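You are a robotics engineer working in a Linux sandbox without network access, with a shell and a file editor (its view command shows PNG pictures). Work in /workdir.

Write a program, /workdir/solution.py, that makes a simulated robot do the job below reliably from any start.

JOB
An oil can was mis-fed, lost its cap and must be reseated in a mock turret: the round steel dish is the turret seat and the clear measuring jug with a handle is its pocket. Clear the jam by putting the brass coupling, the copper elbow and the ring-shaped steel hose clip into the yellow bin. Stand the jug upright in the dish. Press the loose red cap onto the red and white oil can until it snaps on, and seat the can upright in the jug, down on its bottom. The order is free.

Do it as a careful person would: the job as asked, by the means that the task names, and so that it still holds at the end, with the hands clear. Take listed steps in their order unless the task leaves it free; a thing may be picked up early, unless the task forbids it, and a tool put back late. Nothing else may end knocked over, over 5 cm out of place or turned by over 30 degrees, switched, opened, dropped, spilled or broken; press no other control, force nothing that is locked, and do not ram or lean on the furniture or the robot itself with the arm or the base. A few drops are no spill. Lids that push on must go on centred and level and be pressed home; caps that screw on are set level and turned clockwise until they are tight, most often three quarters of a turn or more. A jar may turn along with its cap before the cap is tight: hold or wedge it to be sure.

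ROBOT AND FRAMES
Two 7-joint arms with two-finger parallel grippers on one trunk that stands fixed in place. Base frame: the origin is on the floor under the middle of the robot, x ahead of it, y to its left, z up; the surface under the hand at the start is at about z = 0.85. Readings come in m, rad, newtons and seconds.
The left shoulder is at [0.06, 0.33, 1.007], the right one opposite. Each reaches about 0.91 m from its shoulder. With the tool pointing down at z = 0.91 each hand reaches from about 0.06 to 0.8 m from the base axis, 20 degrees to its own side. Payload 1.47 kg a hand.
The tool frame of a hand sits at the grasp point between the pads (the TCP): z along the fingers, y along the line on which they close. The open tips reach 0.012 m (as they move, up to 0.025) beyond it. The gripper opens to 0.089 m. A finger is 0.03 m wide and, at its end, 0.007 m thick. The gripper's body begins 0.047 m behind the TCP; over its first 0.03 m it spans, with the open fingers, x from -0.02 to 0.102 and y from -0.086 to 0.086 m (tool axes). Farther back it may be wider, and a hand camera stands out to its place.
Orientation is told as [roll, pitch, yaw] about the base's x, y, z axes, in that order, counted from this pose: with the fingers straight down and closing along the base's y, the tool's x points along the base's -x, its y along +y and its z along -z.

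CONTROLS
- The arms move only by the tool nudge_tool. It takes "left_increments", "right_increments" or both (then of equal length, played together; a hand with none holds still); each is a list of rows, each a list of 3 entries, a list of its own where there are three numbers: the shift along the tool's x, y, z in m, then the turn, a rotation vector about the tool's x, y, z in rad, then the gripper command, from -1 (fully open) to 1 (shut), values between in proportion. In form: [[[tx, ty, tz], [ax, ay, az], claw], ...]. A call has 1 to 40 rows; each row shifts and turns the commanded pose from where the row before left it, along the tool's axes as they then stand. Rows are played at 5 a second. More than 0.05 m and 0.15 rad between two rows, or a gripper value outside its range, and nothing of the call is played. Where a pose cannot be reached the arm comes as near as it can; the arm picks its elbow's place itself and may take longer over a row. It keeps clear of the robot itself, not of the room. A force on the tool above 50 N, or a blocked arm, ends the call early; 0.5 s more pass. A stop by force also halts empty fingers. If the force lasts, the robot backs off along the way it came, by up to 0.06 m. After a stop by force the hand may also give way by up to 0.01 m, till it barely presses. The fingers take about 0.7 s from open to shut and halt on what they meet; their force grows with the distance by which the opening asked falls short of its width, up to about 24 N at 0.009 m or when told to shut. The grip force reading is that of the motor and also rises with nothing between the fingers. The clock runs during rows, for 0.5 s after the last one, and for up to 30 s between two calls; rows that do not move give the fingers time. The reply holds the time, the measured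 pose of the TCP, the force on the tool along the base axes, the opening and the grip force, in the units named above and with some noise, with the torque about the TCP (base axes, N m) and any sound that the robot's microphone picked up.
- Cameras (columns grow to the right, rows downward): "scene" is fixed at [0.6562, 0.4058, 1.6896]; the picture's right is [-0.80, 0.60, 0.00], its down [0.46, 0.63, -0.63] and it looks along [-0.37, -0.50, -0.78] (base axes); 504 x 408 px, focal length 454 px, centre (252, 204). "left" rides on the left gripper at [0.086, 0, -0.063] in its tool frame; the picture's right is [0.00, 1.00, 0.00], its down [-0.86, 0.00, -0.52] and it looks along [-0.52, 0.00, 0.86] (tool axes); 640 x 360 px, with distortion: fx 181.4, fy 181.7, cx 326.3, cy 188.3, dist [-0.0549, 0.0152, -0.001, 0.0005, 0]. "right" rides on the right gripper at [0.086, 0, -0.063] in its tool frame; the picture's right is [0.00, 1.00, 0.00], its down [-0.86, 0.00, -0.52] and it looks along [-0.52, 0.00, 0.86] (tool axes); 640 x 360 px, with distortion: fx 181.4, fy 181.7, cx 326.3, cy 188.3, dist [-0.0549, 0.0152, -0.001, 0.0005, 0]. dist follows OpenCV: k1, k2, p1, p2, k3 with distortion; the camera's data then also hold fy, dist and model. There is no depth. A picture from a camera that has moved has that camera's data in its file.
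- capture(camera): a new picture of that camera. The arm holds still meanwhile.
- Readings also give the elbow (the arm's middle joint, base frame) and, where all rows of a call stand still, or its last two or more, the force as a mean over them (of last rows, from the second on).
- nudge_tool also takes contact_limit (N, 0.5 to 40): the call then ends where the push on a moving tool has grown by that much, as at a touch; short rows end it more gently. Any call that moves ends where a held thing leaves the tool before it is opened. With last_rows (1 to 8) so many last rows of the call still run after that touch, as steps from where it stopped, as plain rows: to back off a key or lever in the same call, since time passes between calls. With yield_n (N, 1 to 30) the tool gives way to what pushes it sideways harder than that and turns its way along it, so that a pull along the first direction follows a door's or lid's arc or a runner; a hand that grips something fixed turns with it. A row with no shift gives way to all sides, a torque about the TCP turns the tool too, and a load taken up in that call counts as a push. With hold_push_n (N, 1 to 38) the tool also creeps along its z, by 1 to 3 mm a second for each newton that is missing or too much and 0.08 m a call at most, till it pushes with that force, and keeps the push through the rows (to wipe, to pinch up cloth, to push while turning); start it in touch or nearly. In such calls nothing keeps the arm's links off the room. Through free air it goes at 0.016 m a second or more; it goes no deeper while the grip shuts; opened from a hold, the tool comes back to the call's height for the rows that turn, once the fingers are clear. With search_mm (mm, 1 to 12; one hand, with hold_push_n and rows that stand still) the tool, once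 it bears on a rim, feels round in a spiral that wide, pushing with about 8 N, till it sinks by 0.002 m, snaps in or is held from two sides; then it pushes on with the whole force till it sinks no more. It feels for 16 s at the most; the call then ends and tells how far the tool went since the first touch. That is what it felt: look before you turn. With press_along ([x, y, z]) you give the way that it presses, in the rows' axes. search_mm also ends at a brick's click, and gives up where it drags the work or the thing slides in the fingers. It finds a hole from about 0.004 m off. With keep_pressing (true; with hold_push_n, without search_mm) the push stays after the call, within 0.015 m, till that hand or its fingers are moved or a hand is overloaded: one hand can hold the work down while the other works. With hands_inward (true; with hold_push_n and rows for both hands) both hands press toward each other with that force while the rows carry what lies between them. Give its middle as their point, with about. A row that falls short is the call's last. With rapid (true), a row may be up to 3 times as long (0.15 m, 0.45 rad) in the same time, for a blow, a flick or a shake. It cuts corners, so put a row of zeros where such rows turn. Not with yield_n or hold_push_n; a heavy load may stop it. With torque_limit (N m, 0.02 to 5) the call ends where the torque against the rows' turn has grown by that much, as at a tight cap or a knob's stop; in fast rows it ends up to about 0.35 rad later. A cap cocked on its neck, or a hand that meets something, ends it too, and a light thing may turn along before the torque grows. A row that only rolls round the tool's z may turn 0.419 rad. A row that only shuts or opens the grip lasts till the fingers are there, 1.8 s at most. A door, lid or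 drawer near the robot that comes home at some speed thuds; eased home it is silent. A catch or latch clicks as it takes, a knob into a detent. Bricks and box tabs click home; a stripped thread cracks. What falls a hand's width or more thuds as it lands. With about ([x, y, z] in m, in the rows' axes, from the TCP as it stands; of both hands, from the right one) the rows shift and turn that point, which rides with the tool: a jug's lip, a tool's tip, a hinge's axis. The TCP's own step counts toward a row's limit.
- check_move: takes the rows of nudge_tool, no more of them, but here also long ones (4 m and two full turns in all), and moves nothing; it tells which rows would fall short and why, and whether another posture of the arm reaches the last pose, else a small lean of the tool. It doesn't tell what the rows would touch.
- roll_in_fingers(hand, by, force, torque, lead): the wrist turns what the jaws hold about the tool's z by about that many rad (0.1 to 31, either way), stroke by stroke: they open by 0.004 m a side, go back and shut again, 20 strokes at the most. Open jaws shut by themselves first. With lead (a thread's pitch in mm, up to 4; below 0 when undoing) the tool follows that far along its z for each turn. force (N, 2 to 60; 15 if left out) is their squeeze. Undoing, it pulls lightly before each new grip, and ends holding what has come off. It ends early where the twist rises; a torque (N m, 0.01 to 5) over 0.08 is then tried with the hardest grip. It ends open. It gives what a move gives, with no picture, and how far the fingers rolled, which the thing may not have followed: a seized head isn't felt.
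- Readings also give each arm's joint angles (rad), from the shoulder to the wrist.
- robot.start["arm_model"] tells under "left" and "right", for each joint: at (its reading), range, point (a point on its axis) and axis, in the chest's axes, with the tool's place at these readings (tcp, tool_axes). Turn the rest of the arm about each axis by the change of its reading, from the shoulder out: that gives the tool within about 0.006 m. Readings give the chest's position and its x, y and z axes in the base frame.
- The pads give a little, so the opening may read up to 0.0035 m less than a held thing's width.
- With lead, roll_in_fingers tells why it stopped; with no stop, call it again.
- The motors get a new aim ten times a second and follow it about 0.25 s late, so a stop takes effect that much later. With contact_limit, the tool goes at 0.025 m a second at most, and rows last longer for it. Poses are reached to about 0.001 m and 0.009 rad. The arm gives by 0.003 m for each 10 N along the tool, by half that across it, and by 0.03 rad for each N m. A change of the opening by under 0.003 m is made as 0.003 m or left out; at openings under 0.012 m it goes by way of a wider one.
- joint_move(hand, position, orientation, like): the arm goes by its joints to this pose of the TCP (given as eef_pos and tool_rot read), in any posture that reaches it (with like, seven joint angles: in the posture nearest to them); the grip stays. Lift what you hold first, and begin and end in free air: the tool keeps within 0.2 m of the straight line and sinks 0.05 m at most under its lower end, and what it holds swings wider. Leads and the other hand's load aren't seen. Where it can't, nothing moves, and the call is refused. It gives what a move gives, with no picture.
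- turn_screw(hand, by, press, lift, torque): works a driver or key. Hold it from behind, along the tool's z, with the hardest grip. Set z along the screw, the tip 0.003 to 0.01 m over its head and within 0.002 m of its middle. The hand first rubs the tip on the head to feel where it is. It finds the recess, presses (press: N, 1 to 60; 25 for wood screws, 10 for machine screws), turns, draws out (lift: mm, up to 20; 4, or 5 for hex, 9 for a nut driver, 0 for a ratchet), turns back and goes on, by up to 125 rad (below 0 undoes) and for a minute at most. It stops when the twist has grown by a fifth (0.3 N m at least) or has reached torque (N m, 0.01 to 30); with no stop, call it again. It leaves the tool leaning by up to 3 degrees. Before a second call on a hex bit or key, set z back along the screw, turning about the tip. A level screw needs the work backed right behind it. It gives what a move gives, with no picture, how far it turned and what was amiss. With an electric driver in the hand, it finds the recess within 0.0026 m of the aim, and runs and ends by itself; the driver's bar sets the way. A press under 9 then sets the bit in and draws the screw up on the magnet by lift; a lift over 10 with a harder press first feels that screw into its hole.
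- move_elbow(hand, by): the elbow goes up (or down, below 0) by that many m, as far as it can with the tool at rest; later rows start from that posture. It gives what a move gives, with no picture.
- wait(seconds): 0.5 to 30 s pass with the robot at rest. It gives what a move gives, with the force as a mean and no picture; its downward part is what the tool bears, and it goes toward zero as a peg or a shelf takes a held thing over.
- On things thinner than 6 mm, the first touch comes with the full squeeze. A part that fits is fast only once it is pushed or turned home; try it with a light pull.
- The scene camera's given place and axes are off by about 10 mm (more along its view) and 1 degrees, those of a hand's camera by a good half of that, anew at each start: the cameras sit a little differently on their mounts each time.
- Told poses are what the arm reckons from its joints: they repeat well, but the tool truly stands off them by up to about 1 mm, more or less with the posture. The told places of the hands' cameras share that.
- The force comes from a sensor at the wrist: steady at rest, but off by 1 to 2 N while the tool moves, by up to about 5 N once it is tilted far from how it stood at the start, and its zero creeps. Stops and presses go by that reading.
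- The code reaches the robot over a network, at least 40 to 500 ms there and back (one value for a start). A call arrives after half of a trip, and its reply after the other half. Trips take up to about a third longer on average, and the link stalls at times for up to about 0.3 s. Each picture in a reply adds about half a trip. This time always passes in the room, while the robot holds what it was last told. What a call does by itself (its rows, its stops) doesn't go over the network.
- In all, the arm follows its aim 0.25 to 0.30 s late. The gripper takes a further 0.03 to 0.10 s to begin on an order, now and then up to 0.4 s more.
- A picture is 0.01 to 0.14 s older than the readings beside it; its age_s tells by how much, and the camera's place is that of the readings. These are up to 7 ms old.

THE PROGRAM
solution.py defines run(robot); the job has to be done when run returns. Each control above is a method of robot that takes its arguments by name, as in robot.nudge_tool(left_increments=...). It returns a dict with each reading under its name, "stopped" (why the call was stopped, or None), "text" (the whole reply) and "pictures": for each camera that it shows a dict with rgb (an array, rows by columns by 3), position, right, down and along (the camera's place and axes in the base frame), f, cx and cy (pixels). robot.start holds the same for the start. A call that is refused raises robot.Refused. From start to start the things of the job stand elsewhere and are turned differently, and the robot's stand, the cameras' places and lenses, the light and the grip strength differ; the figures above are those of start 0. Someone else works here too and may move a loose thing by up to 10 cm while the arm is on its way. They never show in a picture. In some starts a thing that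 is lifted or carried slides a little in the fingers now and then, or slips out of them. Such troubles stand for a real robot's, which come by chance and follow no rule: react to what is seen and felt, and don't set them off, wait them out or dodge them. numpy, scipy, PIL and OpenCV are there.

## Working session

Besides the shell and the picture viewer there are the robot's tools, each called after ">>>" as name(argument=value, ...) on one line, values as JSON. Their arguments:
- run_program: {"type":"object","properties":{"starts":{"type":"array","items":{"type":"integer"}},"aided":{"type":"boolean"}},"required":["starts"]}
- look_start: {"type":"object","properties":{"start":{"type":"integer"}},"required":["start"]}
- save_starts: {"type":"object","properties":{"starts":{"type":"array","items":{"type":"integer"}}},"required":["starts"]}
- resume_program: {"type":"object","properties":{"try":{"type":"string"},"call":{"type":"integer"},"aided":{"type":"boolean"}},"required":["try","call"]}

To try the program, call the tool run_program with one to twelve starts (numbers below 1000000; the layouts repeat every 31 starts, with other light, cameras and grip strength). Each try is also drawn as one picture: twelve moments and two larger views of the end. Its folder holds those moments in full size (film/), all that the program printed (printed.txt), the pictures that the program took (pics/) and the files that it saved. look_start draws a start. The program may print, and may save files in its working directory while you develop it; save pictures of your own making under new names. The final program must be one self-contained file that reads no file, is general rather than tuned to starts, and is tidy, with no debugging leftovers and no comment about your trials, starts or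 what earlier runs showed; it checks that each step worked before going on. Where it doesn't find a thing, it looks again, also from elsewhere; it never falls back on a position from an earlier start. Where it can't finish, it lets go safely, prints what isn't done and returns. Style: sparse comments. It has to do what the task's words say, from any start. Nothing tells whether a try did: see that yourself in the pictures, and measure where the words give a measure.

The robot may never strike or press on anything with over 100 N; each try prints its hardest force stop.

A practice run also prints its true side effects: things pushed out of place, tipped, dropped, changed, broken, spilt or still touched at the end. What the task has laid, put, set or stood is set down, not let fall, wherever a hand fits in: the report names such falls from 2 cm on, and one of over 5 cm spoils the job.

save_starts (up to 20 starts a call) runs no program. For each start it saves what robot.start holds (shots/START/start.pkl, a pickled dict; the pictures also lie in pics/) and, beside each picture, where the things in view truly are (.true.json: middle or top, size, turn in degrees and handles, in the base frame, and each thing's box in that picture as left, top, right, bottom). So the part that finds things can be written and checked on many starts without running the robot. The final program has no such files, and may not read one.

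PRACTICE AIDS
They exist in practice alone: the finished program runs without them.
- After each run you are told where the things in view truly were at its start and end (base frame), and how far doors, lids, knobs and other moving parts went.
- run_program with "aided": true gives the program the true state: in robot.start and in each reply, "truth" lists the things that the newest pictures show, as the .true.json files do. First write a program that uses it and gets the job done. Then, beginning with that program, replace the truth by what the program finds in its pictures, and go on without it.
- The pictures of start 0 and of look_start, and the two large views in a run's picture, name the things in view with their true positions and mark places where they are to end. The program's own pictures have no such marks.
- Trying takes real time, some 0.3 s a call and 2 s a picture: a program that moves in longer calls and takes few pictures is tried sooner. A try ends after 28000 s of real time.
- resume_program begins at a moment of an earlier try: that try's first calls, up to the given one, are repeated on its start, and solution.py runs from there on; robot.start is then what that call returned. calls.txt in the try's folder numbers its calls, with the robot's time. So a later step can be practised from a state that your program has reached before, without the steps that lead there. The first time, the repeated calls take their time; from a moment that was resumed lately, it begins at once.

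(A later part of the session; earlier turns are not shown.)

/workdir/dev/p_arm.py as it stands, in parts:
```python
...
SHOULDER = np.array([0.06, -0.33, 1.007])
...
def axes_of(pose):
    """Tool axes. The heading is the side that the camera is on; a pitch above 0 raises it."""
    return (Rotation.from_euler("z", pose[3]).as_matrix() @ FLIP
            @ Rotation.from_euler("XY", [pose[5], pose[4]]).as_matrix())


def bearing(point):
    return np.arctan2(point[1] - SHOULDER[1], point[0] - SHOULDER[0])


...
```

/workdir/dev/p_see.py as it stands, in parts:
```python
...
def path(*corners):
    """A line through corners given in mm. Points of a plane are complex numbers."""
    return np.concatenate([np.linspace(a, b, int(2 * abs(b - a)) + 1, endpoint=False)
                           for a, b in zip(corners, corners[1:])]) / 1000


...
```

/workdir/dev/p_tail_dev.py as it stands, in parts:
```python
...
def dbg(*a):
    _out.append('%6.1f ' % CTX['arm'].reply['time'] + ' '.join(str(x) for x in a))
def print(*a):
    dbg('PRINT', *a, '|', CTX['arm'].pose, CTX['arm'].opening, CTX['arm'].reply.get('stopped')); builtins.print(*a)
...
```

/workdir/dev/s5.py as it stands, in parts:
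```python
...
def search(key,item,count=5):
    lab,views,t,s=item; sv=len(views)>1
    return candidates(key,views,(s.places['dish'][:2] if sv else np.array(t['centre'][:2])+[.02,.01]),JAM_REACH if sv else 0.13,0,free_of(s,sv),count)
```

```bash
cd /workdir/dev; cat p_scene.py p_tail_lie.py p_tail_cap.py p_tail_dev.py
```

```text
# ---------------------------------------------------------------- where things are

PARTS = ("clip", "elbow", "coupling")
BENCH, BENCH_REACH = (0.53, -0.17), (0.32, 0.55)
JAM_REACH = 0.36
# The least score of a thing that is in plain view. A survey takes them in this order.
LEAST = {"dish": 0.65, "bin": 0.4, "cap": 0.55, "can": 0.5, "jug": 0.45, "bottle": 0.5, "beaker": 0.7,
         "elbow": 0.42, "coupling": 0.36, "clip": 0.62, "standing coupling": 0.36, "standing clip": 1.8, "upturned cap": 0.55}
# How else a thing may come to rest when it falls.
FALLEN = {"clip": "standing clip", "coupling": "standing coupling", "cap": "upturned cap"}
FOOTPRINTS = {"cap": 0.045, "can": 0.065, "jug": 0.06, "bottle": 0.045, "beaker": 0.045}


class Places(dict):
    def __missing__(self, name):
        raise Setback(f"the {name} has to be found again")


class Scene:
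    def __init__(self):
        self.mount = np.zeros(7)
        self.places, self.forms, self.doubts, self.handled = Places(), {}, [], set()
        self.wanted = [name for name in LEAST if name not in FALLEN.values()]
        self.red_tops = np.array([[0, 0, TABLE + 0.01]])

    @property
    def capped(self):
        return "can" not in self.wanted

    @property
    def jam(self):
        """The parts that lie in the dish."""
        return [name for name in PARTS if name in self.places and self.in_dish(self.places[name])]

    def may_have_fallen(self, name):
        return name in FALLEN and name in self.handled and not (name == "cap" and self.capped)

    def in_dish(self, places, within=DISH_BASE):
        return apart(places, self.places.get("dish", [np.inf, 0])) < within

    def in_bin(self, places, margin=0.0):
        place = self.places.get("bin", np.array([9.0, 0, 0]))
        local = np.abs((places[..., :2] - place[:2]) @ unit(place[2] + np.array([0, np.pi / 2])).T)
        return (local < np.array([BIN_LENGTH, BIN_WIDTH]) + margin).all(-1)

    def vacant(self, places, name):
        """Whether there is room for a thing at these places."""
        clear = [apart(places, self.places[other]) > size for other, size in FOOTPRINTS.items()
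                 if other in self.places and other != name]
        return np.all([~self.in_bin(places), *clear], 0)

    def support(self, name, place):
        """How high above the table a thing stands at that place."""
        height = DISH_FLOOR if name != "dish" and self.in_dish(place) else 0.0
        if name == "cap" and self.capped:
            return height + CAN_SHOULDER + (JUG_FLOOR if height else 0)
        return height

    def base(self, name):
        return placed([0, 0, 0], self.places[name], self.support(name, self.places[name]))

    def tops(self, name):
        return turned(tops_of(self.forms.get(name, name)), self.places[name][2]) + self.base(name)

    def obstacles(self, without=()):
        return Obstacles(np.vstack([self.red_tops] + [self.tops(name) for name in self.places if name not in without]))

    def outline(self, name):
        tops = self.tops(name)
        return np.vstack([tops, tops * [1, 1, 0] + [0, 0, TABLE]])

    def find(self, name, views, centre, reach, allowed, least):
        """The fits of a thing on the table or in the dish whose score is at least that share of a plain one."""
        def on_table(places):
            return allowed(places) & ((name == "dish") | ~self.in_dish(places))
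        dish, fits = self.places.get("dish"), []
        room = self.jam in ([], ["clip"]) if name == "clip" else name in (*PARTS, "jug", "cap")
        for form in [name, FALLEN[name]] if self.may_have_fallen(name) else [name]:
            # The outline of another thing could pass for a part on end.
            others = [self.outline(other) for other in self.places if other != name and name in PARTS and form != name]
            masked = [view.without(others) for view in views]
            found = candidates(form, masked, centre, reach, self.support(name, [0, 0]), on_table)
            if room and dish is not None and apart(dish, centre) < np.max(reach) + DISH_BASE:
                found += candidates(form, views, dish[:2], DISH_BASE, self.support(name, dish), self.in_dish, 2)
            fits += [SimpleNamespace(score=score / LEAST[form], place=place, form=form) for score, place in found]
        return [fit for fit in fits if fit.score > least]

    def settle(self, name, fit):
        self.places[name], self.forms[name] = fit.place, fit.form

    def take_stock(self, views, names=None):
        """Finds everything anew. A place that has led to nothing before counts for less."""
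        for name in self.wanted:
            self.places.pop(name, None)
        for name in names or self.wanted:
            def free(places):
                return self.vacant(places, name) & (self.in_dish(places, JAM_REACH) | (name not in PARTS))

            def trust(fit):
                return fit.score * 0.6 ** sum(other == name and apart(place, fit.place) < 0.025 for other, place in self.doubts)
            fits = self.find(name, views, BENCH, BENCH_REACH, free, 0.6)
            if fits:
                self.settle(name, max(fits, key=trust))
        xs, ys = (np.arange(middle - 0.15 - reach, middle + 0.15 + reach, 0.008) for middle, reach in zip(BENCH, BENCH_REACH))
        rows, columns = np.nonzero(fused(views, "red", xs, ys, BIN_TOP - 0.01) > 0.3)
        tops = np.column_stack([xs[rows], ys[columns], np.full(len(rows), TABLE + BIN_TOP)])
        self.red_tops = np.vstack([self.red_tops[:1], tops[~self.in_bin(tops, 0.01)]])

    def spot(self, name, view):
        """The best fit of a thing in one picture, near where it was; None if it does not show."""
        def free(places):
            return self.vacant(places, name) if name in PARTS or fallen else ~self.in_bin(places) | (name == "bin")
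        fallen = self.may_have_fallen(name)
        fits = self.find(name, [view], self.places[name][:2], 0.13, free, 1.0)
        if name == "cap" and fallen:
            fits = [fit_fallen_cap(view, fit.place, self.support(name, fit.place)) for fit in fits]
        return max((fit for fit in fits if fit.score > 1), key=lambda fit: fit.score, default=None)

    def update(self, name, view):
        """Takes a thing's place from the picture, and with it the dish and the parts beside it.

        Returns how far it has moved, or None if it is not seen.
        """
        old = self.places[name]
        beside = [other for other in ("dish", *PARTS) if other in self.places and other != name
                  and name in (*PARTS, "jug", "dish") and apart(self.places[other], old) < DISH_RIM + 0.01]
        for other in beside:
            if fit := self.spot(other, view):
                self.settle(other, fit)
        fit = self.spot(name, view)
        if fit is None:
            return None
        self.settle(name, fit)
        place = self.places[name]
        if name == "jug" and apart(place, old) < 0.006:
            place[2] = old[2]
        if fit.form == "cap":
            base, agreeing = fit_cap(view, self.base(name), 2)
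            if agreeing > 12:
                place[:2] = base[:2]
        return apart(place, old)

    def doubt(self, name):
        self.doubts.append((name, self.places[name]))

    def new_in_bin(self, before, after):
        """How many square mm of the bin's floor show detail in one picture that they did not show in an earlier one."""
        xs, ys = (middle + np.arange(-0.14, 0.14, 0.001) for middle in self.places["bin"][:2])
        old, new = (fused([view], "contrast", xs, ys, 0.01) for view in (before, after))
        floor = self.in_bin(np.stack(np.meshgrid(xs, ys, indexing="ij"), -1), -0.008)
        changed = floor & (new > cv2.dilate(old, np.ones((5, 5))) + 0.1)
        return cv2.morphologyEx(changed.astype(np.uint8), cv2.MORPH_OPEN, np.ones((3, 3))).sum()


# Practice only: lays the cap on its side somewhere, with any heading.
def clear(self, name):
    self.scene.wanted.remove(name); self.scene.places.pop(name, None)
Job.clear = clear
def stand_jug(self): pass
Job.stand_jug = stand_jug
def seat_can(self): pass
Job.seat_can = seat_can
_cap_can = Job.cap_can
def lay(self, rng):
    self.need('cap', 'can')
    self.approach('cap', self.plan_cap_grip)
    self.scene.forms['cap'] = 'upturned cap'
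    pose, opening, _ = self.plan_tipping_grip()
    self.grasp('cap', pose, opening, (0.058, 0.07))
    self.tip_cap()
    self.approach('cap', self.plan_cap_grip)
    if self.scene.forms['cap'] != 'lying cap': return lay(self, rng)
    middle = self.scene.base('cap') + [0, 0, CAN_RADIUS]
    pose = hand_pose(middle + [0, 0, 0.01], self.scene.places['cap'][2] + np.pi)
    self.grasp('cap', pose, 0.085, (0.058, 0.07))
    obstacles = self.scene.obstacles()
    while True:
        spot = np.array([rng.uniform(0.33, 0.68), rng.uniform(-0.35, 0.12), TABLE + CAN_RADIUS])
        pose = hand_pose(spot + [0, 0, 0.01], rng.uniform(-np.pi, np.pi))
        room = obstacles.tree.query(spot)[0]
        if 0.05 < room < 0.09 and abs(pose[3] - bearing(pose)) < 2.7 and within_reach(pose + 0.15 * UP) and not self.scene.in_dish(spot) and not self.scene.in_bin(spot) and self.scene.vacant(spot, 'cap') \
                and obstacles.gap(pose, np.vstack([finger_points(0.08), body_points(0.08)]), 0.015) > 0.99: break
    self.set_down(pose, 0.04, 2, 0.012)
    self.release([*spot[:2] + rng.uniform(-0.05, 0.05, 2), 0], 0.016)
    self.arm.move(self.arm.aim + 0.05 * UP)
    self.scene.forms['cap'] = 'cap'
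    dbg('LAID', spot, pose[3], room)
def cap_can(self):
    rng = CTX.setdefault('rng', np.random.default_rng(int(abs(self.arm.pose[0]) * 1e7)))
    while CTX.get('n', 0) < 3:
        if not CTX.get('laid'):
            lay(self, rng); CTX['laid'] = 1
        self.need('cap', 'can')
        self.take_cap_upright()
        CTX['laid'] = 0; CTX['n'] = CTX.get('n', 0) + 1
        builtins.print('upright', CTX['n'], round(self.arm.reply['time']))
        if CTX['n'] < 3: self.put_back()
    return _cap_can(self)
Job.cap_can = cap_can
_wrap(Job, 'tip_cap', lambda s, r: dbg('TIPPED', s.scene.forms['cap']))
_ffc = fit_fallen_cap
def fit_fallen_cap(*a):
    r = _ffc(*a); dbg('  fallen', r.form, '%.2f' % r.score, r.place, 'true', TRUE.get('cap')); return r


# Practice only: pushes a part against the dish wall, and lets the cap fall.
_clear = Job.clear
def clear(self, name):
    if name == 'clip' and not self.scene.in_dish(self.scene.places.get('clip', [9, 9])):
        self.scene.wanted.remove(name); return
    if name == 'coupling' and name not in CTX:
        CTX[name] = 1
        self.need(name, "bin")
        self.approach(name, lambda: self.plan_part(name))
        dish = self.scene.places["dish"].copy()
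        mid = self.scene.tops(name)[:, :2].mean(0)
        out = mid - dish[:2]
        out *= (0.043 - np.linalg.norm(out)) / np.linalg.norm(out)
        class Fake(Places):
            def __getitem__(s, k):
                import sys
                if k == 'dish' and sys._getframe(1).f_code.co_name == 'draw_in': return np.array([*(mid + 2 * out), 0])
                return Places.__getitem__(s, k)
        self.scene.places = Fake(self.scene.places)
        self.draw_in(name)
        self.scene.places = Places(self.scene.places)
        self.rise()
        dbg('PUSHED', name, out)
    return _clear(self, name)
Job.clear = clear
_cap_can = Job.cap_can
def cap_can(self):
    if 'dropped' not in CTX:
        CTX['dropped'] = 1
        self.need('cap', 'can')
        self.pick_cap()
        rng = np.random.default_rng(int(abs(self.arm.pose[0]) * 1e7))
        goal = self.plan_set_down("can", CAN_SHOULDER, ["can"], 0.07)[0]
        route = self.scene.obstacles().route(self.arm.aim, goal + 0.05 * UP, self.arm.points, self.ground)
        self.arm.move(*route[:1 + int(rng.uniform(0, 0.5) * len(route))])
        pose = self.arm.aim.copy(); pose[4] = rng.choice([-0.4, 0.3, 0.6, 0.85])
        self.arm.move(pose)
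        self.arm.grip(0.088)
        self.arm.grip(0.088)
        self.arm.move(self.arm.aim * [1, 1, 1, 1, 0, 1] + 0.05 * UP)
        raise Slipped('DROPPED')
    return _cap_can(self)
Job.cap_can = cap_can
_wrap(Job, 'draw_in', lambda s, r, n: dbg('DRAWN', n, s.arm.pose, s.arm.reply['right_force']))
_wrap(Job, 'tip_cap', lambda s, r: dbg('TIPPED', s.scene.forms['cap']))
_ffc = fit_fallen_cap
def fit_fallen_cap(*a):
    r = _ffc(*a); dbg('  fallen', r.form, '%.2f' % r.score, r.place, 'true', TRUE.get('cap')); return r


import pickle, builtins, traceback
NAMES = {'steel parts dish': 'dish', 'parts bin': 'bin', 'hose clip': 'clip', 'measuring jug': 'jug', 'penetrating oil can': 'can',
         'lid': 'cap', 'copper elbow': 'elbow', 'fluxed brass coupling': 'coupling', 'lab beaker': 'beaker', 'washing-up liquid': 'bottle'}
def true_places(things):
    out = {}
    bins = [t for t in things if t['name'] == 'parts bin']
    for t in things:
        n = NAMES.get(t['name'])
        if n is None: continue
        if n == 'bin' and (t['centre'][0] > min(b['centre'][0] for b in bins) or 'red' in str(t.get('colour'))): continue
        c, a = np.array(t['centre'][:2]), np.radians(t.get('yaw', 0))
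        if n == 'jug': c = c - 0.0143 * unit(a)
        if n == 'bin': a -= np.pi / 2
        if n == 'clip': a -= np.pi / 2; c = c - 0.0046 * unit(a)
        if n == 'elbow': c = c + 0.0163 * unit(a - np.pi / 4); a += np.pi / 2
        out[n] = np.array([*c, a])
    return out
LOG, _out, TRUE, CTX = [], [], {}, {}
np.set_printoptions(precision=4, suppress=True, linewidth=200)
def dbg(*a):
    _out.append('%6.1f ' % CTX['arm'].reply['time'] + ' '.join(str(x) for x in a))
def print(*a):
    dbg('PRINT', *a, '|', CTX['arm'].pose, CTX['arm'].opening, CTX['arm'].reply.get('stopped')); builtins.print(*a)
def _wrap(cls, name, after):
    f = getattr(cls, name)
    def g(self, *a, **k):
        r = f(self, *a, **k); after(self, r, *a, **k); return r
    g.__name__ = name
    setattr(cls, name, g)
def _call(self, r, control, **k):
    if 'truth' in r: TRUE.update(true_places(r['truth']))
    if control == 'capture':
        LOG.append(dict(tag=CTX.get('tag', ''), cam='right', pic=r['pictures']['right'], truth=r.get('truth', []), load=self.load, mount=CTX['scene'].mount,
                        r={k: v for k, v in self.reply.items() if k not in ('pictures', 'truth', 'text')}))
    elif 'contact_limit' in k and r['stopped']: dbg('  touch', np.array(r['right_eef_pos']), r['right_force'])
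    elif r.get('stopped'): dbg('  STOP', r['stopped'])
    if r.get('heard'): dbg('  heard', r['heard'], np.array(r['right_eef_pos']), r['right_force'])
_wrap(Arm, 'call', _call)
_wrap(Arm, '__init__', lambda s, r, *a: CTX.update(arm=s))
_wrap(Scene, '__init__', lambda s, r, *a: CTX.update(scene=s))
import os
def _find(self, r, name, views, *a):
    r = [(f.score, f.place, f.form) for f in r]
    e = ''; others = sorted(['%.2f' % f[0] + ('' if f[2] == name else 'S') for f in r])[::-1][1:]; r = max(r, key=lambda f: f[0], default=(0, None, name))
    if name in TRUE and r[1] is not None:
        d = r[1] - TRUE[name]; e = 'err %.1f %.1f %d' % (d[0] * 1000, d[1] * 1000, np.degrees(wrap(d[2])) if name in TURNS else 0)
    dbg('  find', r[2].replace(' ', '_'), 'n%d' % len(views), 'pic', len(LOG) - 1, '%.2f' % r[0], r[1], e, *others)
    if len(views) == 1: LOG[-1]['tag'] += ' ' + name
_f0 = Scene.find
def _f1(self, name, views, centre, reach, allowed, least):
    r = _f0(self, name, views, centre, reach, allowed, 0); _find(self, r, name, views); return [f for f in r if f.score > least]
Scene.find = _f1
_wrap(Job, 'choose', lambda s, r, *a, **k: dbg('  choose', r[0]))
_wrap(Job, 'calibrate', lambda s, r, *a: dbg('mount', s.scene.mount))
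_wrap(Job, 'take', lambda s, r, n: dbg('take', n, s.held.width))
_wrap(Job, 'set_down', lambda s, r, p, *a: dbg('set_down', r, s.arm.pose - p))
_wrap(Job, 'lift', lambda s, r, e, w: dbg('weight %.2f' % (-s.arm.push - e)))
_wrap(Scene, 'new_in_bin', lambda s, r, *a: (dbg('new_in_bin', r), LOG[-1].update(tag='binlook')))
_fit_cap, _fit_mount = fit_cap, fit_mount
def fit_cap(view, base, *a, **k):
    r = _fit_cap(view, base, *a, **k); dbg('  fit_cap', a, k, r[0], (r[0] - base) * 1000, r[1], 'true', TRUE.get('cap')); return r
def fit_mount(g):
    r = _fit_mount(g); dbg('  fit_mount', [len(v) for v, _ in g], r[1]); return r
_attempt = Job.attempt
def _att(self, step, *a, **k):
    dbg('STEP', step.__name__, *a); return _attempt(self, step, *a, **k)
Job.attempt = _att
_run = run
def run(robot):
    try:
        _run(robot)
    except Exception:
        _out.append(traceback.format_exc()); raise
    finally:
        pickle.dump(LOG, open('log.pkl', 'wb'))
        open('dbg.txt', 'w').write('\n'.join(_out) + '\n')
```

```bash
cd /workdir/dev; cat p_see.py
```

```text
# ---------------------------------------------------------------- seeing

# Hue, its spread and the least saturation.
COLOURS = {"red": (-2, 10, 0.25), "copper": (22, 8, 0.2), "brass": (56, 11, 0.15), "yellow": (46, 8, 0.5)}
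DIRECTED = ("edge", "line")


def circle(radius):
    return radius * np.exp(2j * np.pi * np.arange(int(12000 * radius)) / int(12000 * radius))


def path(*corners):
    """A line through corners given in mm. Points of a plane are complex numbers."""
    return np.concatenate([np.linspace(a, b, int(2 * abs(b - a)) + 1, endpoint=False)
                           for a, b in zip(corners, corners[1:])]) / 1000


def direction(line):
    return np.exp(1j * np.angle(np.gradient(line)))


def patch(colour, z, line, margin):
    """A coloured shape with an anticlockwise outline."""
    inward = 1j * margin * direction(line)
    return [(colour, z, np.concatenate([line + inward, line + 2.5 * inward]), 1.0), (colour, z, line - inward, -1.0)]


ELBOW_OUTLINE = path(36.5 - 12.5j, 36.5 + 12.5j, 12.5 + 12.5j, 12.5 + 36.5j, -12.5 + 36.5j,
                     -11 + 8j, -6 - 2j, -2 - 6j, 8 - 11j, 36.5 - 12.5j)
COUPLING_OUTLINE = path(26 - 14.5j, 26 + 14.5j, 10 + 14.5j, 9 + 11j, -9 + 11j, -10 + 14.5j, -26 + 14.5j,
                        -26 - 14.5j, -10 - 14.5j, -9 - 11j, 9 - 11j, 10 - 14.5j, 26 - 14.5j)
CLIP_STRIP = path(-18 - 6j, 18 - 6j, 22, 18 + 6j, -18 + 6j, -22, -18 - 6j)
BIN_END, BIN_SIDE = path(-70j, 70j), path(-112, 112)
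JUG_LIP = circle(JUG_RIM) * (1 + 0.2 * np.exp(-(np.angle(-circle(JUG_RIM)) / 0.3) ** 2))
HANDLE_BAR = 0.65 * circle(0.012).real + 1j * circle(0.012).imag

# What a thing looks like, as level lines: what shows there, height, line, weight.
SHAPES = {
    "cap": patch("red", 0.032, circle(CAN_RADIUS + 0.002), 0.009),
    "upturned cap": [("red", 0.04, circle(0.03), 1), ("red", 0.04, circle(0.044), -1)],
    "bottle": patch("red", 0.13, circle(0.034), 0.011),
    "dish": [("edge", DISH_TOP, circle(DISH_RIM), 1), ("edge", 0.013, circle(0.0635), 1)],
    "bin": [*[(kind, z, BIN_SIDE + side * half, weight) for side in (-1j, 1j) for kind, z, half, weight in (
                ("edge", BIN_TOP, BIN_WIDTH, 0.5), ("edge", 0.002, 0.0705, 0.5),
                ("yellow", BIN_TOP, 0.068, 0.7), ("yellow", BIN_TOP, 0.08, -0.3))],
            ("edge", BIN_TOP, BIN_END - BIN_LENGTH, 0.5), ("edge", BIN_TOP, BIN_END + BIN_LENGTH, -0.4),
            ("edge", BIN_FRONT, BIN_END + BIN_LENGTH, 0.5), ("edge", BIN_FRONT, BIN_END - BIN_LENGTH, -0.2),
            ("yellow", BIN_TOP, BIN_END - 0.11, 0.5), ("yellow", BIN_TOP, BIN_END - 0.123, -0.3),
            ("yellow", BIN_FRONT, BIN_END + 0.11, 0.5), ("yellow", BIN_FRONT, BIN_END + 0.123, -0.3)],
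    "jug": [("edge", JUG_TOP, JUG_LIP, 1.5), ("edge", 0.001, circle(JUG_BASE), 1),
            ("edge", 0.133, path(62 + 10.5j, 92 + 10.5j, 99 + 4j, 99 - 4j, 92 - 10.5j, 62 - 10.5j), 0.4),
            *[("edge", z, middle + size * HANDLE_BAR, 0.2)
              for z, middle, size in ((0.03, 0.0935, 0.85), (0.06, 0.094, 1), (0.09, 0.096, 1.05))]],
    "can": [("edge", 0.126, circle(0.032), 1.2), ("edge", 0.15, circle(0.013), 0.4), ("edge", 0.16, circle(0.008), 0.5),
            *[("edge", z, circle(0.0335), 0.4) for z in (0.003, 0.06, 0.1)]],
    "beaker": [("edge", 0.097, circle(0.0345), 1), ("edge", 0.003, circle(0.033), 0.4)],
    "clip": [("line", 0.001, circle(0.0203), 1.2), ("line", 0.006, circle(0.0203), 1.2), ("edge", 0.001, circle(0.0235), 0.5),
             ("contrast", 0.008, path(28.5 - 12j, 28.5 + 12j), 1), ("contrast", 0.008, circle(0.04), -2.5),
             ("contrast", 0.008, circle(0.0203), 1)],
    "standing clip": [("line", 0.034, CLIP_STRIP, 1), *[("line", 0.022, path(x - 6j, x + 6j), 0.2) for x in (-20.5, 20.5)],
                      ("contrast", 0.034, CLIP_STRIP, 1.7), ("contrast", 0.007, CLIP_STRIP, 1),
                      ("contrast", 0.007, 0.018 + circle(0.005), 1.5), ("contrast", 0.022, circle(0.045), -1.5)],
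    "elbow": [("edge", 0.0125, ELBOW_OUTLINE, 1), *patch("copper", 0.0125, ELBOW_OUTLINE, 0.004)],
    "coupling": [("edge", 0.019, COUPLING_OUTLINE, 1), *patch("brass", 0.019, COUPLING_OUTLINE, 0.004)],
    "standing coupling": [("edge", 0.047, circle(0.0145), 0.6), ("edge", 0.047, circle(0.008), 0.4),
                          ("brass", 0.047, circle(0.011), 1), ("brass", 0.047, circle(0.024), -1)],
}
# The turns tried first, in degrees, and the finer ones added to the best.
TURNS = {"bin": (range(0, 360, 6), [*range(-4, 5), *range(176, 185)]), "jug": ([0], range(0, 360, 4)),
         "clip": ([0], range(0, 360, 10)), "elbow": (range(0, 360, 15), range(-14, 15, 2)),
         "coupling": (range(0, 180, 15), range(-14, 15, 2)), "standing clip": (range(0, 360, 15), range(-14, 15, 2))}


def evened(vectors, noise):
    """Makes faint and strong features count alike, down to so many times the picture's noise."""
    energy = abs(vectors) ** 2
    vectors = vectors / np.sqrt(cv2.GaussianBlur(energy, (0, 0), 3) + noise * np.median(energy) + 1e-6)
    return np.stack([vectors.real, vectors.imag], -1).astype(np.float32)


class View:
    """A picture of the hand camera. The mount is the error in its told place and axes, and how far colours bleed."""

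    def __init__(self, picture, mount, hidden):
        self.picture, self.hidden = picture, hidden
        self.told = Rotation.from_matrix(np.array([picture[axis] for axis in ("right", "down", "along")]).T)
        rgb = picture["rgb"].astype(np.float32)
        top = rgb.max(-1)
        grey = rgb[(rgb.min(-1) > 0.65 * top) & (top > 50) & (top < 235)]
        rgb = cv2.GaussianBlur(rgb / np.median(grey / grey.mean(1, keepdims=True), 0), (0, 0), 0.7)
        hue, saturation, self.brightness = cv2.split(cv2.cvtColor(rgb, cv2.COLOR_RGB2HSV))
        self.redness = rgb[..., 0] - rgb[..., 1]
        self.fields = {name: np.exp(-(((hue - middle + 180) % 360 - 180) / spread) ** 4)
                       * np.clip((saturation - least) / 0.15, 0, 1) * np.clip(self.brightness / 20 - 1, 0, 1) * 2 - 1
                       for name, (middle, spread, least) in COLOURS.items()}
        down, right = np.gradient(rgb.mean(-1))
        (bend_down, skew), bend_right = np.gradient(down), np.gradient(right, axis=1)
        bend = (bend_right - bend_down + 2j * skew) * np.sign(bend_right + bend_down)
        self.fields["edge"] = evened(right + 1j * down, 2)
        self.fields["line"] = evened(np.sqrt(bend * abs(bend)), 4)
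        self.fields["contrast"] = np.hypot(down, right) / (np.hypot(down, right) + 0.03 * rgb.mean(-1) + 0.3)
        self.remount(mount)
        self.mask()

    def remount(self, mount):
        self.position = self.picture["position"] + self.told.apply(mount[:3])
        self.axes = (self.told * Rotation.from_rotvec(mount[3:6])).as_matrix()
        self.bleed = mount[6]

    def project(self, points):
        x, y, z = np.moveaxis((points - self.position.astype(points.dtype)) @ self.axes.astype(points.dtype), -1, 0)
        x, y = np.clip(x / np.maximum(z, 1e-3), -3, 3), np.clip(y / np.maximum(z, 1e-3), -3, 3)
        k1, k2, p1, p2 = map(float, self.picture["dist"][:4])
        r2 = x * x + y * y
        radial = 1 + k1 * r2 + k2 * r2 * r2 + 2 * p1 * y + 2 * p2 * x
        return np.stack([(x * radial + p2 * r2) * self.picture["f"] + self.picture["cx"],
                         (y * radial + p1 * r2) * self.picture["fy"] + self.picture["cy"]], -1)

    def mask(self):
        self.clear = np.zeros(self.brightness.shape, np.float32)
        self.clear[3:-3, 3:-3] = 1
        for points in self.hidden:
            cv2.fillConvexPoly(self.clear, cv2.convexHull(self.project(points).astype(np.int32)), 0)
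        self.clear = cv2.erode(self.clear, np.ones((7, 7)))

    def without(self, outlines):
        other = copy(self)
        other.hidden = self.hidden + outlines
        other.mask()
        return other

    def flat(self, kind, points):
        """A field laid out on a level grid, and its weight. Directions come as doubled angles."""
        pixels = self.project(points)
        rays = points - self.position.astype(np.float32)
        weight = cv2.remap(self.clear, pixels, None, cv2.INTER_NEAREST) * rays[..., 2] ** 2 / (rays ** 2).sum(-1)
        values = cv2.remap(self.fields[kind], pixels, None, cv2.INTER_LINEAR)
        if kind in DIRECTED:
            along_x, along_y = ((values * change).sum(-1) for change in np.gradient(pixels, axis=(0, 1)))
            values = (along_x + 1j * along_y) ** 2 / (along_x ** 2 + along_y ** 2 + 1e-9) * (values ** 2).sum(-1)
        return values * weight, weight


def fused(views, kind, xs, ys, z):
    points = np.stack(np.broadcast_arrays(xs[:, None], ys, TABLE + z), -1).astype(np.float32)
    values, weights = map(sum, zip(*(view.flat(kind, points) for view in views)))
    return values / (weights + 0.05 * len(views))


def match(shape, views, centre, reach, cell, turns, lift=0.0):
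    """How well the shape fits at each point of a grid, with the best of the turns."""
    half = int(max(abs(line).max() for _, _, line, _ in shape) / cell) + 2
    counts = np.broadcast_to(np.rint(np.divide(reach, cell)).astype(int), 2)
    xs, ys = (middle + cell * np.arange(-count - half, count + half + 1) for middle, count in zip(centre, counts))
    size = fft.next_fast_len(len(xs)), fft.next_fast_len(len(ys))
    spectra = {layer: fft.fft2(gaussian_filter(fused(views, layer[0], xs, ys, layer[1] + lift), 0.8), size)
               for layer in {layer[:2] for layer in shape}}
    scores = []
    for turn in turns:
        total = 0
        for layer, spectrum in spectra.items():
            kernel = np.zeros((2 * half + 1, 2 * half + 1), np.complex64)
            for kind, _, line, weight in (entry for entry in shape if entry[:2] == layer):
                line = line * np.exp(1j * turn) / cell
                cells = np.rint([line.real, line.imag]).astype(int) + half
                np.add.at(kernel, tuple(cells), weight / len(line) * (-direction(line) ** 2 if kind in DIRECTED else 1))
            total = total + spectrum * fft.fft2(kernel, size).conj()
        scores.append(fft.ifft2(total).real[:2 * counts[0] + 1, :2 * counts[1] + 1])
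    places = np.stack(np.broadcast_arrays(xs[half:-half, None], ys[half:-half], np.take(turns, np.argmax(scores, 0))), -1)
    return np.max(scores, 0) / sum(abs(entry[3]) for entry in shape if entry[0] != "contrast"), places


def candidates(name, views, centre, reach, lift, allowed, count=3):
    """The best fits near a point, each as (score, place)."""
    rough, fine = (np.radians(turns) for turns in TURNS.get(name, ([0], [0])))
    cell = 0.002 if name == "bin" else 0.001
    scores, places = match(SHAPES[name], views, centre, reach, 2 * cell, rough, lift)
    scores[~allowed(places)] = -1
    found = []
    while len(found) < count and scores.max() > 0:
        seed = places[np.unravel_index(scores.argmax(), scores.shape)]
        scores[apart(places, seed) < 0.025] = -1
        close_scores, close = match(SHAPES[name], views, seed[:2], 6 * cell, cell, seed[2] + fine, lift)
        best = np.unravel_index(close_scores.argmax(), close_scores.shape)
        weights = np.maximum(close_scores - 0.9 * close_scores[best], 0) + 1e-9
        middle = np.average(close[..., :2].reshape(-1, 2), 0, weights.ravel())
        found.append((close_scores[best], np.array([*middle, close[best][2]])))
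    return found


def hand_outline(pose, opening, load):
    """Convex pieces of the hand and its load, which hide what is behind them."""
    tip, inner = tip_depth(opening), opening / 2
    pieces = [block((-0.021, 0.021), (-0.055, 0.055), (-0.045, -0.05), 0.02), load]
    for side in (-1, 1):
        link = block((-0.014, 0.014), (inner + 0.002, inner + 0.011), (tip - 0.042, tip - 0.06), 0.02)
        pieces += [block((-0.015, 0.015), (side * inner, side * (inner + 0.008)), (tip, tip - 0.06), 0.03),
                   np.vstack([link, link + [0, 0.03, -0.033]]) * [1, side, 1]]
    return [piece @ axes_of(pose).T + pose[:3] for piece in pieces if len(piece)]


CAP_SURFACE = np.vstack([ring(CAN_RADIUS, 0, 72)] + [
    ring(CAN_RADIUS + 0.0045 * (np.cos(t) - 1), CAP_HEIGHT + 0.0045 * (np.sin(t) - 1), 72) for t in np.linspace(0, np.pi / 2, 5)])
# The surface of each form, and how many edge points have to agree with it. A lying cap has its open end forward.
CAP_FORMS = {
    "cap": (CAP_SURFACE, 18),
    "lying cap": (CAP_SURFACE[:, ::-1] * [-1, 1, 1] + [CAP_HEIGHT / 2, 0, CAN_RADIUS], 18),
    "upturned cap": (np.vstack([CAP_SURFACE, ring(CAN_RADIUS + 0.0005, 0, 72)]) * [1, 1, -1] + [0, 0, CAP_HEIGHT], 22),
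}
COMPASS = unit(np.radians(np.arange(0, 360, 10)))


def cap_extents(view, surface):
    """How far the cap should reach in the picture, in each direction of the compass."""
    return (view.project(surface) @ COMPASS.T).max(0) + view.bleed


def cap_edges(view, surface, reach, in_hand):
    """How far it does reach, and in which directions that is plain to see."""
    pixels = view.project(surface)
    expected = pixels[(pixels @ COMPASS.T).argmax(0)]
    steps = np.arange(-reach, reach + 0.01, 0.25)
    redness = map_coordinates(view.redness, (expected + steps[:, None, None] * COMPASS).T[::-1], order=1)
    falls = redness[:, :-4] - redness[:, 4:]
    weights = np.maximum(falls - 0.6 * falls.max(1, keepdims=True), 0) + 1e-9
    edges = expected + (weights @ steps[2:-2] / weights.sum(1))[:, None] * COMPASS
    # In the hand its top is seen too flatly to look red. Elsewhere, dark fingers may hide a part.
    plain = COMPASS[:, 1] < 0.3 if in_hand else map_coordinates(view.brightness, (edges + 3 * COMPASS).T[::-1], order=1) > 45
    inside = ((edges > 8) & (edges < np.array(view.redness.shape[::-1]) - 8)).all(1)
    return (edges * COMPASS).sum(1), (falls.max(1) > 5) & plain & inside


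def fit_outlines(guess, spread, sightings, in_hand=False):
    """Fits unknowns to the cap's outline; sightings(unknowns) gives pairs of a view and the cap's surface.

    Returns them with the number of edge points that agree.
    """
    unknowns = guess = np.array(guess, float)
    for reach in (14, 10, 6, 4, 4):
        edges = [cap_edges(*pair, reach, in_hand) for pair in sightings(unknowns)]

        def misfit(values):
            errors = [(cap_extents(*pair) - extents)[plain] for pair, (extents, plain) in zip(sightings(values), edges)]
            return np.concatenate([(values - guess) / spread, *errors])
        result = least_squares(misfit, unknowns, loss="cauchy", f_scale=reach / 12, x_scale=spread)
        unknowns = result.x
    return unknowns, int((np.abs(result.fun[len(guess):]) < 0.8).sum())


def fit_cap(view, base, free=3, in_hand=False):
    """Where the cap's base is. Only so many of x, y and z are free."""
    def whole(values):
        return np.concatenate([values, base[free:]])

    def sightings(values):
        return [(view, CAP_SURFACE + whole(values))]
    values, agreeing = fit_outlines(base[:free], np.full(free, 0.01), sightings, in_hand)
    return whole(values), agreeing


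def fit_fallen_cap(view, place, lift):
    """Tells by its outline which way up the cap is."""
    fits = []
    for form, (surface, least) in CAP_FORMS.items():
        for turn in np.radians(range(0, 360, 45) if form == "lying cap" else [0]):
            found, agreeing = fit_outlines([*place[:2], turn], np.array([0.01, 0.01, 1]),
                                           lambda values: [(view, placed(surface, values, lift))])
            fits.append(SimpleNamespace(score=agreeing / least, place=found, form=form))
    return max(fits, key=lambda fit: fit.score)


def fit_mount(groups):
    """The camera's mount, from groups of views in each of which the cap stood at one place."""
    def sightings(unknowns):
        for (views, _), place in zip(groups, unknowns[7:].reshape(-1, 2)):
            for view in views:
                view.remount(unknowns)
                yield view, CAP_SURFACE + [*place, TABLE]
    places = np.concatenate([place[:2] for _, place in groups])
    spread = np.array([0.02] * 3 + [0.03] * 3 + [1.0] + [0.05] * len(places))
    unknowns, agreeing = fit_outlines([0, 0, 0, 0, 0, 0, -1, *places], spread, lambda values: list(sightings(values)))
    return unknowns[:7], agreeing
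```

```bash
cd /workdir; ls runs | sed 's/_start.*//' | uniq -c; cat > dev/w1.py <<'E'
import glob,re,sys,numpy as np
sys.path.insert(0,'/workdir/dev')
src=open('/workdir/dev/p_head.py').read()+open('/workdir/dev/p_arm.py').read()
exec(src)
rows=[]
for f in sorted(glob.glob('/workdir/runs/*/dbg.txt')):
    step=''
    for l in open(f):
        if 'STEP' in l: step=l.split('STEP')[1].strip()
        m=re.search(r'choose \[(.*)\]',l)
        if m:
            p=np.array(m.group(1).split(),float)
            if len(p)!=6: continue
            w=p[:3]-0.247*axes_of(p)[:,2]-SHOULDER
            rows.append((np.linalg.norm(w),np.hypot(*w[:2]),f.split('/')[3],step,np.round(p,2), round(p[3]-bearing(p),2)))
rows.sort(key=lambda r:r[0])
print(len(rows))
seen=set()
for r in rows:
    if r[0]>0.27: break
    k=(r[2],r[3],round(r[0],2))
    if k in seen: continue
    seen.add(k); print('%.3f %.3f'%r[:2],*r[2:])
E
python dev/w1.py
```

```text
      1 003
      1 004
      3 005
      4 006
      8 007
     10 008
      1 009
      1 010
      1 011
     10 012
     12 013
      4 014
     12 015
     12 016
      6 017
      8 018
      8 019
      6 020
      1 021
      6 022
     12 024
     12 025
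      2 026
      4 027
      6 028
      1 029
      4 030
3083
0.076 0.067 012_start25 clear clip [ 0.27 -0.45  0.88 -0.7   0.84  0.  ] -0.17
0.155 0.150 030_start3 cap_can [ 0.3  -0.1   0.88  0.78  0.84  0.  ] 0.01
0.164 0.159 030_start3 cap_can [ 0.3  -0.1   0.88  0.99  0.84  0.  ] 0.23
0.164 0.154 020_start52 clear coupling [ 0.39 -0.25  0.9   0.3   0.84  0.  ] 0.05
0.164 0.155 020_start36 clear coupling [ 0.38 -0.3   0.9  -0.23  0.84  0.  ] -0.33
0.164 0.155 019_start36 clear coupling [ 0.38 -0.3   0.9  -0.23  0.84  0.  ] -0.33
0.166 0.157 017_start5 step [ 0.37 -0.3   0.9  -0.26  0.84  0.  ] -0.36
0.167 0.157 020_start36 clear coupling [ 0.37 -0.3   0.9  -0.26  0.84  0.  ] -0.36
0.167 0.158 019_start36 clear coupling [ 0.37 -0.3   0.9  -0.26  0.84  0.  ] -0.36
0.168 0.159 020_start52 clear coupling [ 0.37 -0.24  0.9  -0.    0.84  0.  ] -0.28
0.174 0.165 019_start52 clear coupling [ 0.38 -0.24  0.9   0.    0.84  0.  ] -0.28
0.174 0.165 022_start52 clear coupling [ 0.38 -0.24  0.9   0.    0.84  0.  ] -0.28
0.176 0.167 022_start52 clear coupling [ 0.38 -0.24  0.9  -0.    0.84  0.  ] -0.27
0.179 0.170 020_start52 clear coupling [ 0.38 -0.24  0.9  -0.03  0.84  0.  ] -0.31
0.179 0.171 019_start52 clear coupling [ 0.38 -0.24  0.9  -0.03  0.84  0.  ] -0.31
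0.179 0.171 017_start4 step [ 0.37 -0.28  0.9  -0.3   0.84  0.  ] -0.44
0.184 0.176 022_start35 clear coupling [ 0.37 -0.28  0.9  -0.33  0.84  0.  ] -0.48
0.184 0.176 020_start35 clear coupling [ 0.37 -0.28  0.9  -0.33  0.84  0.  ] -0.48
0.185 0.176 019_start35 clear coupling [ 0.37 -0.28  0.9  -0.33  0.84  0.  ] -0.48
0.198 0.195 030_start3 cap_can [ 0.3  -0.1   0.88  1.26  0.84  0.  ] 0.51
0.201 0.194 017_start1 step [ 0.32 -0.15  0.9   0.    0.84  0.  ] -0.6
0.202 0.194 019_start32 clear coupling [ 0.32 -0.15  0.9   0.    0.84  0.  ] -0.6
0.205 0.202 030_start3 cap_can [ 0.3  -0.1   0.88  1.3   0.84  0.  ] 0.55
0.211 0.206 030_start12 cap_can [ 0.37 -0.13  0.89  0.21  0.84  0.  ] -0.35
0.220 0.217 030_start3 cap_can [ 0.35 -0.06  0.88  0.86  0.84  0.  ] 0.11
0.222 0.219 030_start18 cap_can [ 0.35 -0.06  0.88  0.79  0.84  0.  ] 0.03
0.223 0.219 030_start12 cap_can [ 0.38 -0.14  0.88  0.99  0.84  0.  ] 0.45
0.230 0.223 022_start37 clear coupling [ 0.36 -0.29  0.9  -0.68  0.84  0.  ] -0.82
0.230 0.224 019_start37 clear coupling [ 0.36 -0.29  0.9  -0.68  0.84  0.  ] -0.83
0.230 0.224 020_start37 clear coupling [ 0.36 -0.29  0.9  -0.68  0.84  0.  ] -0.83
0.231 0.228 030_start12 cap_can [ 0.4  -0.1   0.88  0.52  0.84  0.  ] -0.06
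0.233 0.226 017_start3 step [ 0.45 -0.2   0.9   0.23  0.84  0.  ] -0.09
0.234 0.227 019_start34 clear coupling [ 0.45 -0.2   0.9   0.23  0.84  0.  ] -0.09
0.235 0.229 019_start34 clear coupling [ 0.45 -0.2   0.9   0.23  0.84  0.  ] -0.09
0.235 0.229 019_start37 clear coupling [ 0.36 -0.29  0.9  -0.72  0.84  0.  ] -0.86
0.236 0.229 020_start37 clear coupling [ 0.36 -0.29  0.9  -0.72  0.84  0.  ] -0.86
0.236 0.230 022_start37 clear coupling [ 0.36 -0.29  0.9  -0.72  0.84  0.  ] -0.86
0.236 0.204 013_start32 clear elbow [ 0.32 -0.3   0.89  0.07  0.23  0.  ] -0.05
0.236 0.204 019_start32 clear clip [ 0.32 -0.3   0.89  0.09  0.23  0.  ] -0.04
0.237 0.204 027_start1 clear coupling [ 0.32 -0.3   0.89  0.09  0.23  0.  ] -0.04
0.238 0.205 028_start1 clear coupling [ 0.32 -0.3   0.89  0.07  0.23  0.  ] -0.05
0.241 0.236 028_start14 cap_can [ 0.41 -0.1   0.89  0.58  0.84  0.  ] 0.01
0.243 0.238 028_start1035 cap_can [ 0.41 -0.1   0.89  0.56  0.84  0.  ] -0.03
0.245 0.240 028_start1035 cap_can [ 0.41 -0.1   0.89  0.58  0.84  0.  ] 0.0
0.245 0.240 028_start14 cap_can [ 0.41 -0.1   0.89  0.58  0.84  0.  ] 0.0
0.246 0.241 030_start12 cap_can [ 0.41 -0.13  0.89  0.16  0.84  0.  ] -0.36
0.247 0.245 017_start2 step [ 0.49 -0.33  0.88 -0.09  0.84  0.  ] -0.09
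0.248 0.216 007_start1 coupling 79.5 [ 0.33 -0.31  0.89  0.09  0.23  0.  ] -0.0
0.249 0.219 019_start32 clear elbow [ 0.33 -0.3   0.89  0.33  0.23  0.  ] 0.22
0.249 0.218 013_start32 clear clip [ 0.33 -0.3   0.89  0.33  0.23  0.  ] 0.21
0.249 0.219 017_start1 clear elbow [ 0.33 -0.3   0.89  0.33  0.23  0.  ] 0.22
0.250 0.220 028_start1 clear elbow [ 0.33 -0.3   0.89  0.33  0.23  0.  ] 0.22
0.250 0.219 007_start1 clip 22.6 [ 0.33 -0.3   0.89  0.35  0.23  0.  ] 0.23
0.250 0.219 027_start1 clear elbow [ 0.33 -0.3   0.89  0.35  0.23  0.  ] 0.23
0.254 0.252 020_start50 clear clip [ 0.5  -0.33  0.88  0.    0.84  0.  ] -0.01
0.258 0.255 017_start2 step [ 0.49 -0.33  0.88 -0.26  0.84  0.  ] -0.26
0.261 0.258 030_start18 cap_can [ 0.37 -0.02  0.88  0.82  0.84  0.  ] 0.04
0.263 0.260 018_start24 step [ 0.49 -0.27  0.88 -0.09  0.84  0.  ] -0.22
0.265 0.260 027_start1035 right_cap [ 0.41 -0.06  0.89  0.65  0.84  0.  ] -0.02
0.265 0.230 027_start2 clear elbow [ 0.28 -0.27  0.89 -1.57  0.    0.  ] -1.82
0.266 0.237 015_start59 clear elbow [ 0.33 -0.45  0.89 -0.23  0.23  0.  ] 0.19
0.266 0.238 012_start28 clear elbow [ 0.33 -0.45  0.89 -0.23  0.23  0.  ] 0.19
0.266 0.264 019_start50 clear clip [ 0.5  -0.33  0.88  0.26  0.84  0.  ] 0.26
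0.266 0.264 018_start19 step [ 0.5  -0.33  0.88  0.26  0.84  0.  ] 0.26
0.270 0.267 019_start37 clear coupling [ 0.49 -0.24  0.88  0.    0.84  0.  ] -0.22
```

```bash
cd /workdir; grep -v "find\|fallen" runs/030_start12/dbg.txt | cut -c1-200 | head -120
```

```text
   0.0 STEP get_bearings
  49.3   fit_mount [7] 153
  49.3 mount [ 0.0001  0.0047  0.0014  0.0162 -0.0016  0.0025 -0.9653]
  64.6   fit_cap (2,) {} [ 0.409  -0.0993  0.85  ] [-1.6225  2.6085  0.    ] 22 true [ 0.41 -0.1   0.  ]
  73.5   fit_cap (2,) {} [ 0.4106 -0.1013  0.85  ] [-1.8116  3.2984  0.    ] 21 true [ 0.41 -0.1   0.  ]
  73.5   fit_mount [9] 220
  73.5 mount [-0.0003  0.0058 -0.0013  0.0198  0.001   0.0026 -0.9165]
  73.5 STEP clear clip
  73.5 STEP clear elbow
  73.5 STEP clear coupling
  73.5 STEP stand_jug
  73.5 STEP cap_can
  73.5   choose [ 0.4106 -0.1013  0.8768  2.0944  0.2094  0.    ]
  86.0   fit_cap (2,) {} [ 0.4101 -0.1002  0.85  ] [-0.068   4.0039  0.    ] 36 true [ 0.41 -0.1   0.  ]
  86.0   choose [ 0.4101 -0.1002  0.8768  2.0944  0.2094  0.    ]
  86.0   choose [ 0.4037 -0.1039  0.8794  0.5236  0.8378  0.    ]
 103.7 take cap 0.0653
 103.7   choose [ 0.4266 -0.1297  0.8904  0.1564 -0.7348  0.    ]
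 110.0   touch [ 0.4264 -0.1313  0.8902] [2.0, -1.8, -0.8]
 113.0 set_down True [-0.0002 -0.0016 -0.0002 -0.0015 -0.0032 -0.0015]
 116.4 TIPPED lying cap
 116.4   choose [ 0.4127 -0.1319  0.8897  0.1564  0.8378  0.    ]
 120.2   choose [ 0.4186 -0.1273  0.893   0.1523  0.      0.    ]
 137.2 take cap 0.0653
 151.1   touch [0.3461 0.0297 0.8991] [-0.1, 0.3, -0.3]
 153.9 set_down True [ 0.0003  0.      0.0061 -0.0025 -0.003   0.004 ]
 158.5 LAID [0.3458 0.0297 0.883 ] 3.2640358169158743 0.07880749248782742
 158.5   choose [0.3715 0.0283 0.8785 1.0472 0.4189 0.    ]
 168.2   choose [0.337  0.0274 0.8897 0.1428 0.8378 0.    ]
 174.3   choose [0.3373 0.028  0.8897 0.1221 0.8378 0.    ]
 188.3 take cap 0.0647
 188.3   choose [ 0.4266 -0.1297  0.8801  0.1543 -0.7378  0.    ]
 194.2   touch [ 0.4274 -0.1293  0.8799] [2.3, -1.8, -0.7]
 197.1 set_down True [ 0.0008  0.0004 -0.0002 -0.0001 -0.0042  0.0015]
 200.6 TIPPED cap
 200.6   choose [ 0.42   -0.1308  0.8768  0.2618  0.2094  0.    ]
 203.9   fit_cap (2,) {} [ 0.4209 -0.1303  0.85  ] [ 0.0069 -0.0034  0.    ] 36 true [ 0.421  -0.13    2.7053]
 203.9   choose [ 0.4209 -0.1303  0.8768  0.2618  0.2094  0.    ]
 218.0 take cap 0.0657
 219.4   touch [ 0.423  -0.1297  0.8771] [0.6, 0.3, 0.3]
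 226.3   choose [ 0.4209 -0.1303  0.8768  0.2618  0.2094  0.    ]
 228.6   fit_cap (2,) {} [ 0.4222 -0.1298  0.85  ] [0.0074 0.0186 0.    ] 36 true [ 0.422  -0.129   2.7053]
 228.6   choose [ 0.4222 -0.1298  0.8768  0.2618  0.2094  0.    ]
 228.6   choose [ 0.4151 -0.132   0.8794  0.3062  0.8378  0.    ]
 244.3 take cap 0.066
 244.3   choose [ 0.4266 -0.1297  0.8904  0.1564 -0.7348  0.    ]
 248.7 PRINT cap can: the arm fell short | [ 0.4212 -0.1307  1.0098  0.2066 -0.25    0.0039] 0.0653 None
 249.7 PRINT cap can: the cap has to be found again | [ 0.4213 -0.1307  1.0096  0.2086 -0.25    0.0039] 0.0653 None
 255.3   touch [ 0.4146 -0.1325  0.8795] [0.0, 0.2, 0.9]
 263.1   choose [ 0.4151 -0.132   0.8794  0.3062  0.8378  0.    ]
 265.7   fit_cap (2,) {} [ 0.4206 -0.1305  0.85  ] [-0.0044 -0.0019  0.    ] 34 true [ 0.422 -0.129  2.81 ]
 265.7   choose [ 0.4206 -0.1305  0.8768  0.2618  0.2094  0.    ]
 265.7   choose [ 0.4134 -0.1324  0.8794  0.2612  0.8378  0.    ]
 280.1 take cap 0.0647
 280.1   choose [ 0.3865 -0.1294  0.8904  0.2078 -0.7328  0.    ]
 286.2   touch [ 0.385  -0.1295  0.893 ] [3.0, -1.6, -1.0]
 289.1 set_down True [-0.0015 -0.0001  0.0026 -0.0016 -0.0002  0.0037]
 292.5 TIPPED lying cap
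 292.5   choose [ 0.3727 -0.1323  0.8897  0.2078  0.8378  0.    ]
 296.6   choose [ 0.3769 -0.1311  0.893   0.2022  0.      0.    ]
 311.6 take cap 0.0647
 311.6   STOP stopped in row 11 (right hand): the held thing left the tool; the commanded pose is now the measured one
 311.6   heard thud [ 0.5014 -0.2199  1.0048] [0.4, -0.1, -0.6]
 314.6 PRINT cap can: it slipped out of the fingers | [ 0.5014 -0.2199  1.0048  0.5286 -0.005   0.004 ] 0.0 stopped in row 11 (right hand): the held thing left the tool; the commanded pose is now the 
 349.7   choose [ 0.4927 -0.2163  0.8768 -1.8326  0.2094  0.    ]
 361.1   choose [ 0.4921 -0.2158  0.8828 -1.8727  0.      0.    ]
 361.1   choose [ 0.4921 -0.2158  0.8828 -1.8727  0.      0.    ]
 373.9 take cap 0.0657
 373.9   choose [ 0.46   -0.1308  0.8827  0.4621  0.002   0.    ]
 379.3   STOP stopped in row 6 (right hand): the held thing left the tool; the commanded pose is now the measured one
 379.3   heard thud [ 0.4714 -0.1594  0.9934] [0.9, -0.6, -0.6]
 381.2 PRINT cap can: it slipped out of the fingers | [ 0.4714 -0.1594  0.9934 -0.3246  0.     -0.002 ] 0.0165 stopped in row 6 (right hand): the held thing left the tool; the commanded pose is now th
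 381.2   choose [ 0.4643 -0.1572  0.8794 -0.3019  0.8378  0.    ]
 384.9   choose [ 0.4622 -0.1601  0.8794 -0.2865  0.8378  0.    ]
 384.9   choose [ 0.4622 -0.1601  0.8794 -0.2865  0.8378  0.    ]
 400.8 take cap 0.0657
 400.8   choose [ 0.3865 -0.1294  0.8905  0.2078 -0.7298  0.    ]
 407.5   touch [ 0.3854 -0.1295  0.8917] [2.8, -2.0, -0.8]
 410.5 set_down True [-0.0011 -0.0001  0.0012 -0.0019  0.0018  0.003 ]
 413.9 TIPPED lying cap
 413.9   choose [ 0.3727 -0.1323  0.8897  0.2078  0.8378  0.    ]
 417.9   choose [ 0.372  -0.1337  0.8897  0.2137  0.8378  0.    ]
 425.0 PRINT cap can: the arm fell short | [ 0.3211 -0.1042  0.982   1.1731  0.574  -0.0101] 0.0848 None
 425.0   choose [ 0.372  -0.1337  0.8897  0.2137  0.8378  0.    ]
 430.8 PRINT cap can: the arm fell short | [ 0.3182 -0.1503  0.9795  0.3071  0.815  -0.0014] 0.0848 None
 471.2   choose [ 0.3811 -0.1318  0.8768 -1.8326  0.2094  0.    ]
 483.6   choose [ 0.3763 -0.1324  0.8921  0.2072  0.4189  0.    ]
 483.6   choose [ 0.3762 -0.1377  0.8794  0.9926  0.8378  0.    ]
 511.0 PRINT cap can: the grip missed | [ 0.3768 -0.1383  0.8792  0.9944  0.841  -0.002 ] 0.0851 None
 512.9   choose [ 0.3732 -0.1292  0.8794 -0.3164  0.8378  0.    ]
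 518.6   choose [ 0.3746 -0.1282  0.8921  0.2078  0.4189  0.    ]
 518.6   choose [ 0.3715 -0.125   0.8794 -0.3158  0.8378  0.    ]
 536.4 PRINT cap can: the grip missed | [ 0.3714 -0.1241  0.8791 -0.3161  0.836  -0.0013] 0.0848 None
 538.3   choose [ 0.3786 -0.1273  0.8828 -0.3158  0.      0.    ]
 542.7   choose [ 0.3766 -0.1338  0.8921  0.238   0.4189  0.    ]
 542.7   choose [ 0.3806 -0.1328  0.8828 -0.2856  0.      0.    ]
 557.6 PRINT cap can: the grip missed | [ 0.381  -0.1326  0.8822 -0.2916 -0.002  -0.001 ] 0.0855 None
 557.6 STEP stand_clear
 561.2 STEP stand_clear
 562.2 PRINT Not done: the cap is not on the can; the can is not seated in the jug. | [ 0.3814 -0.1319  1.1693 -0.2916 -0.002   0.    ] 0.0855 None
```

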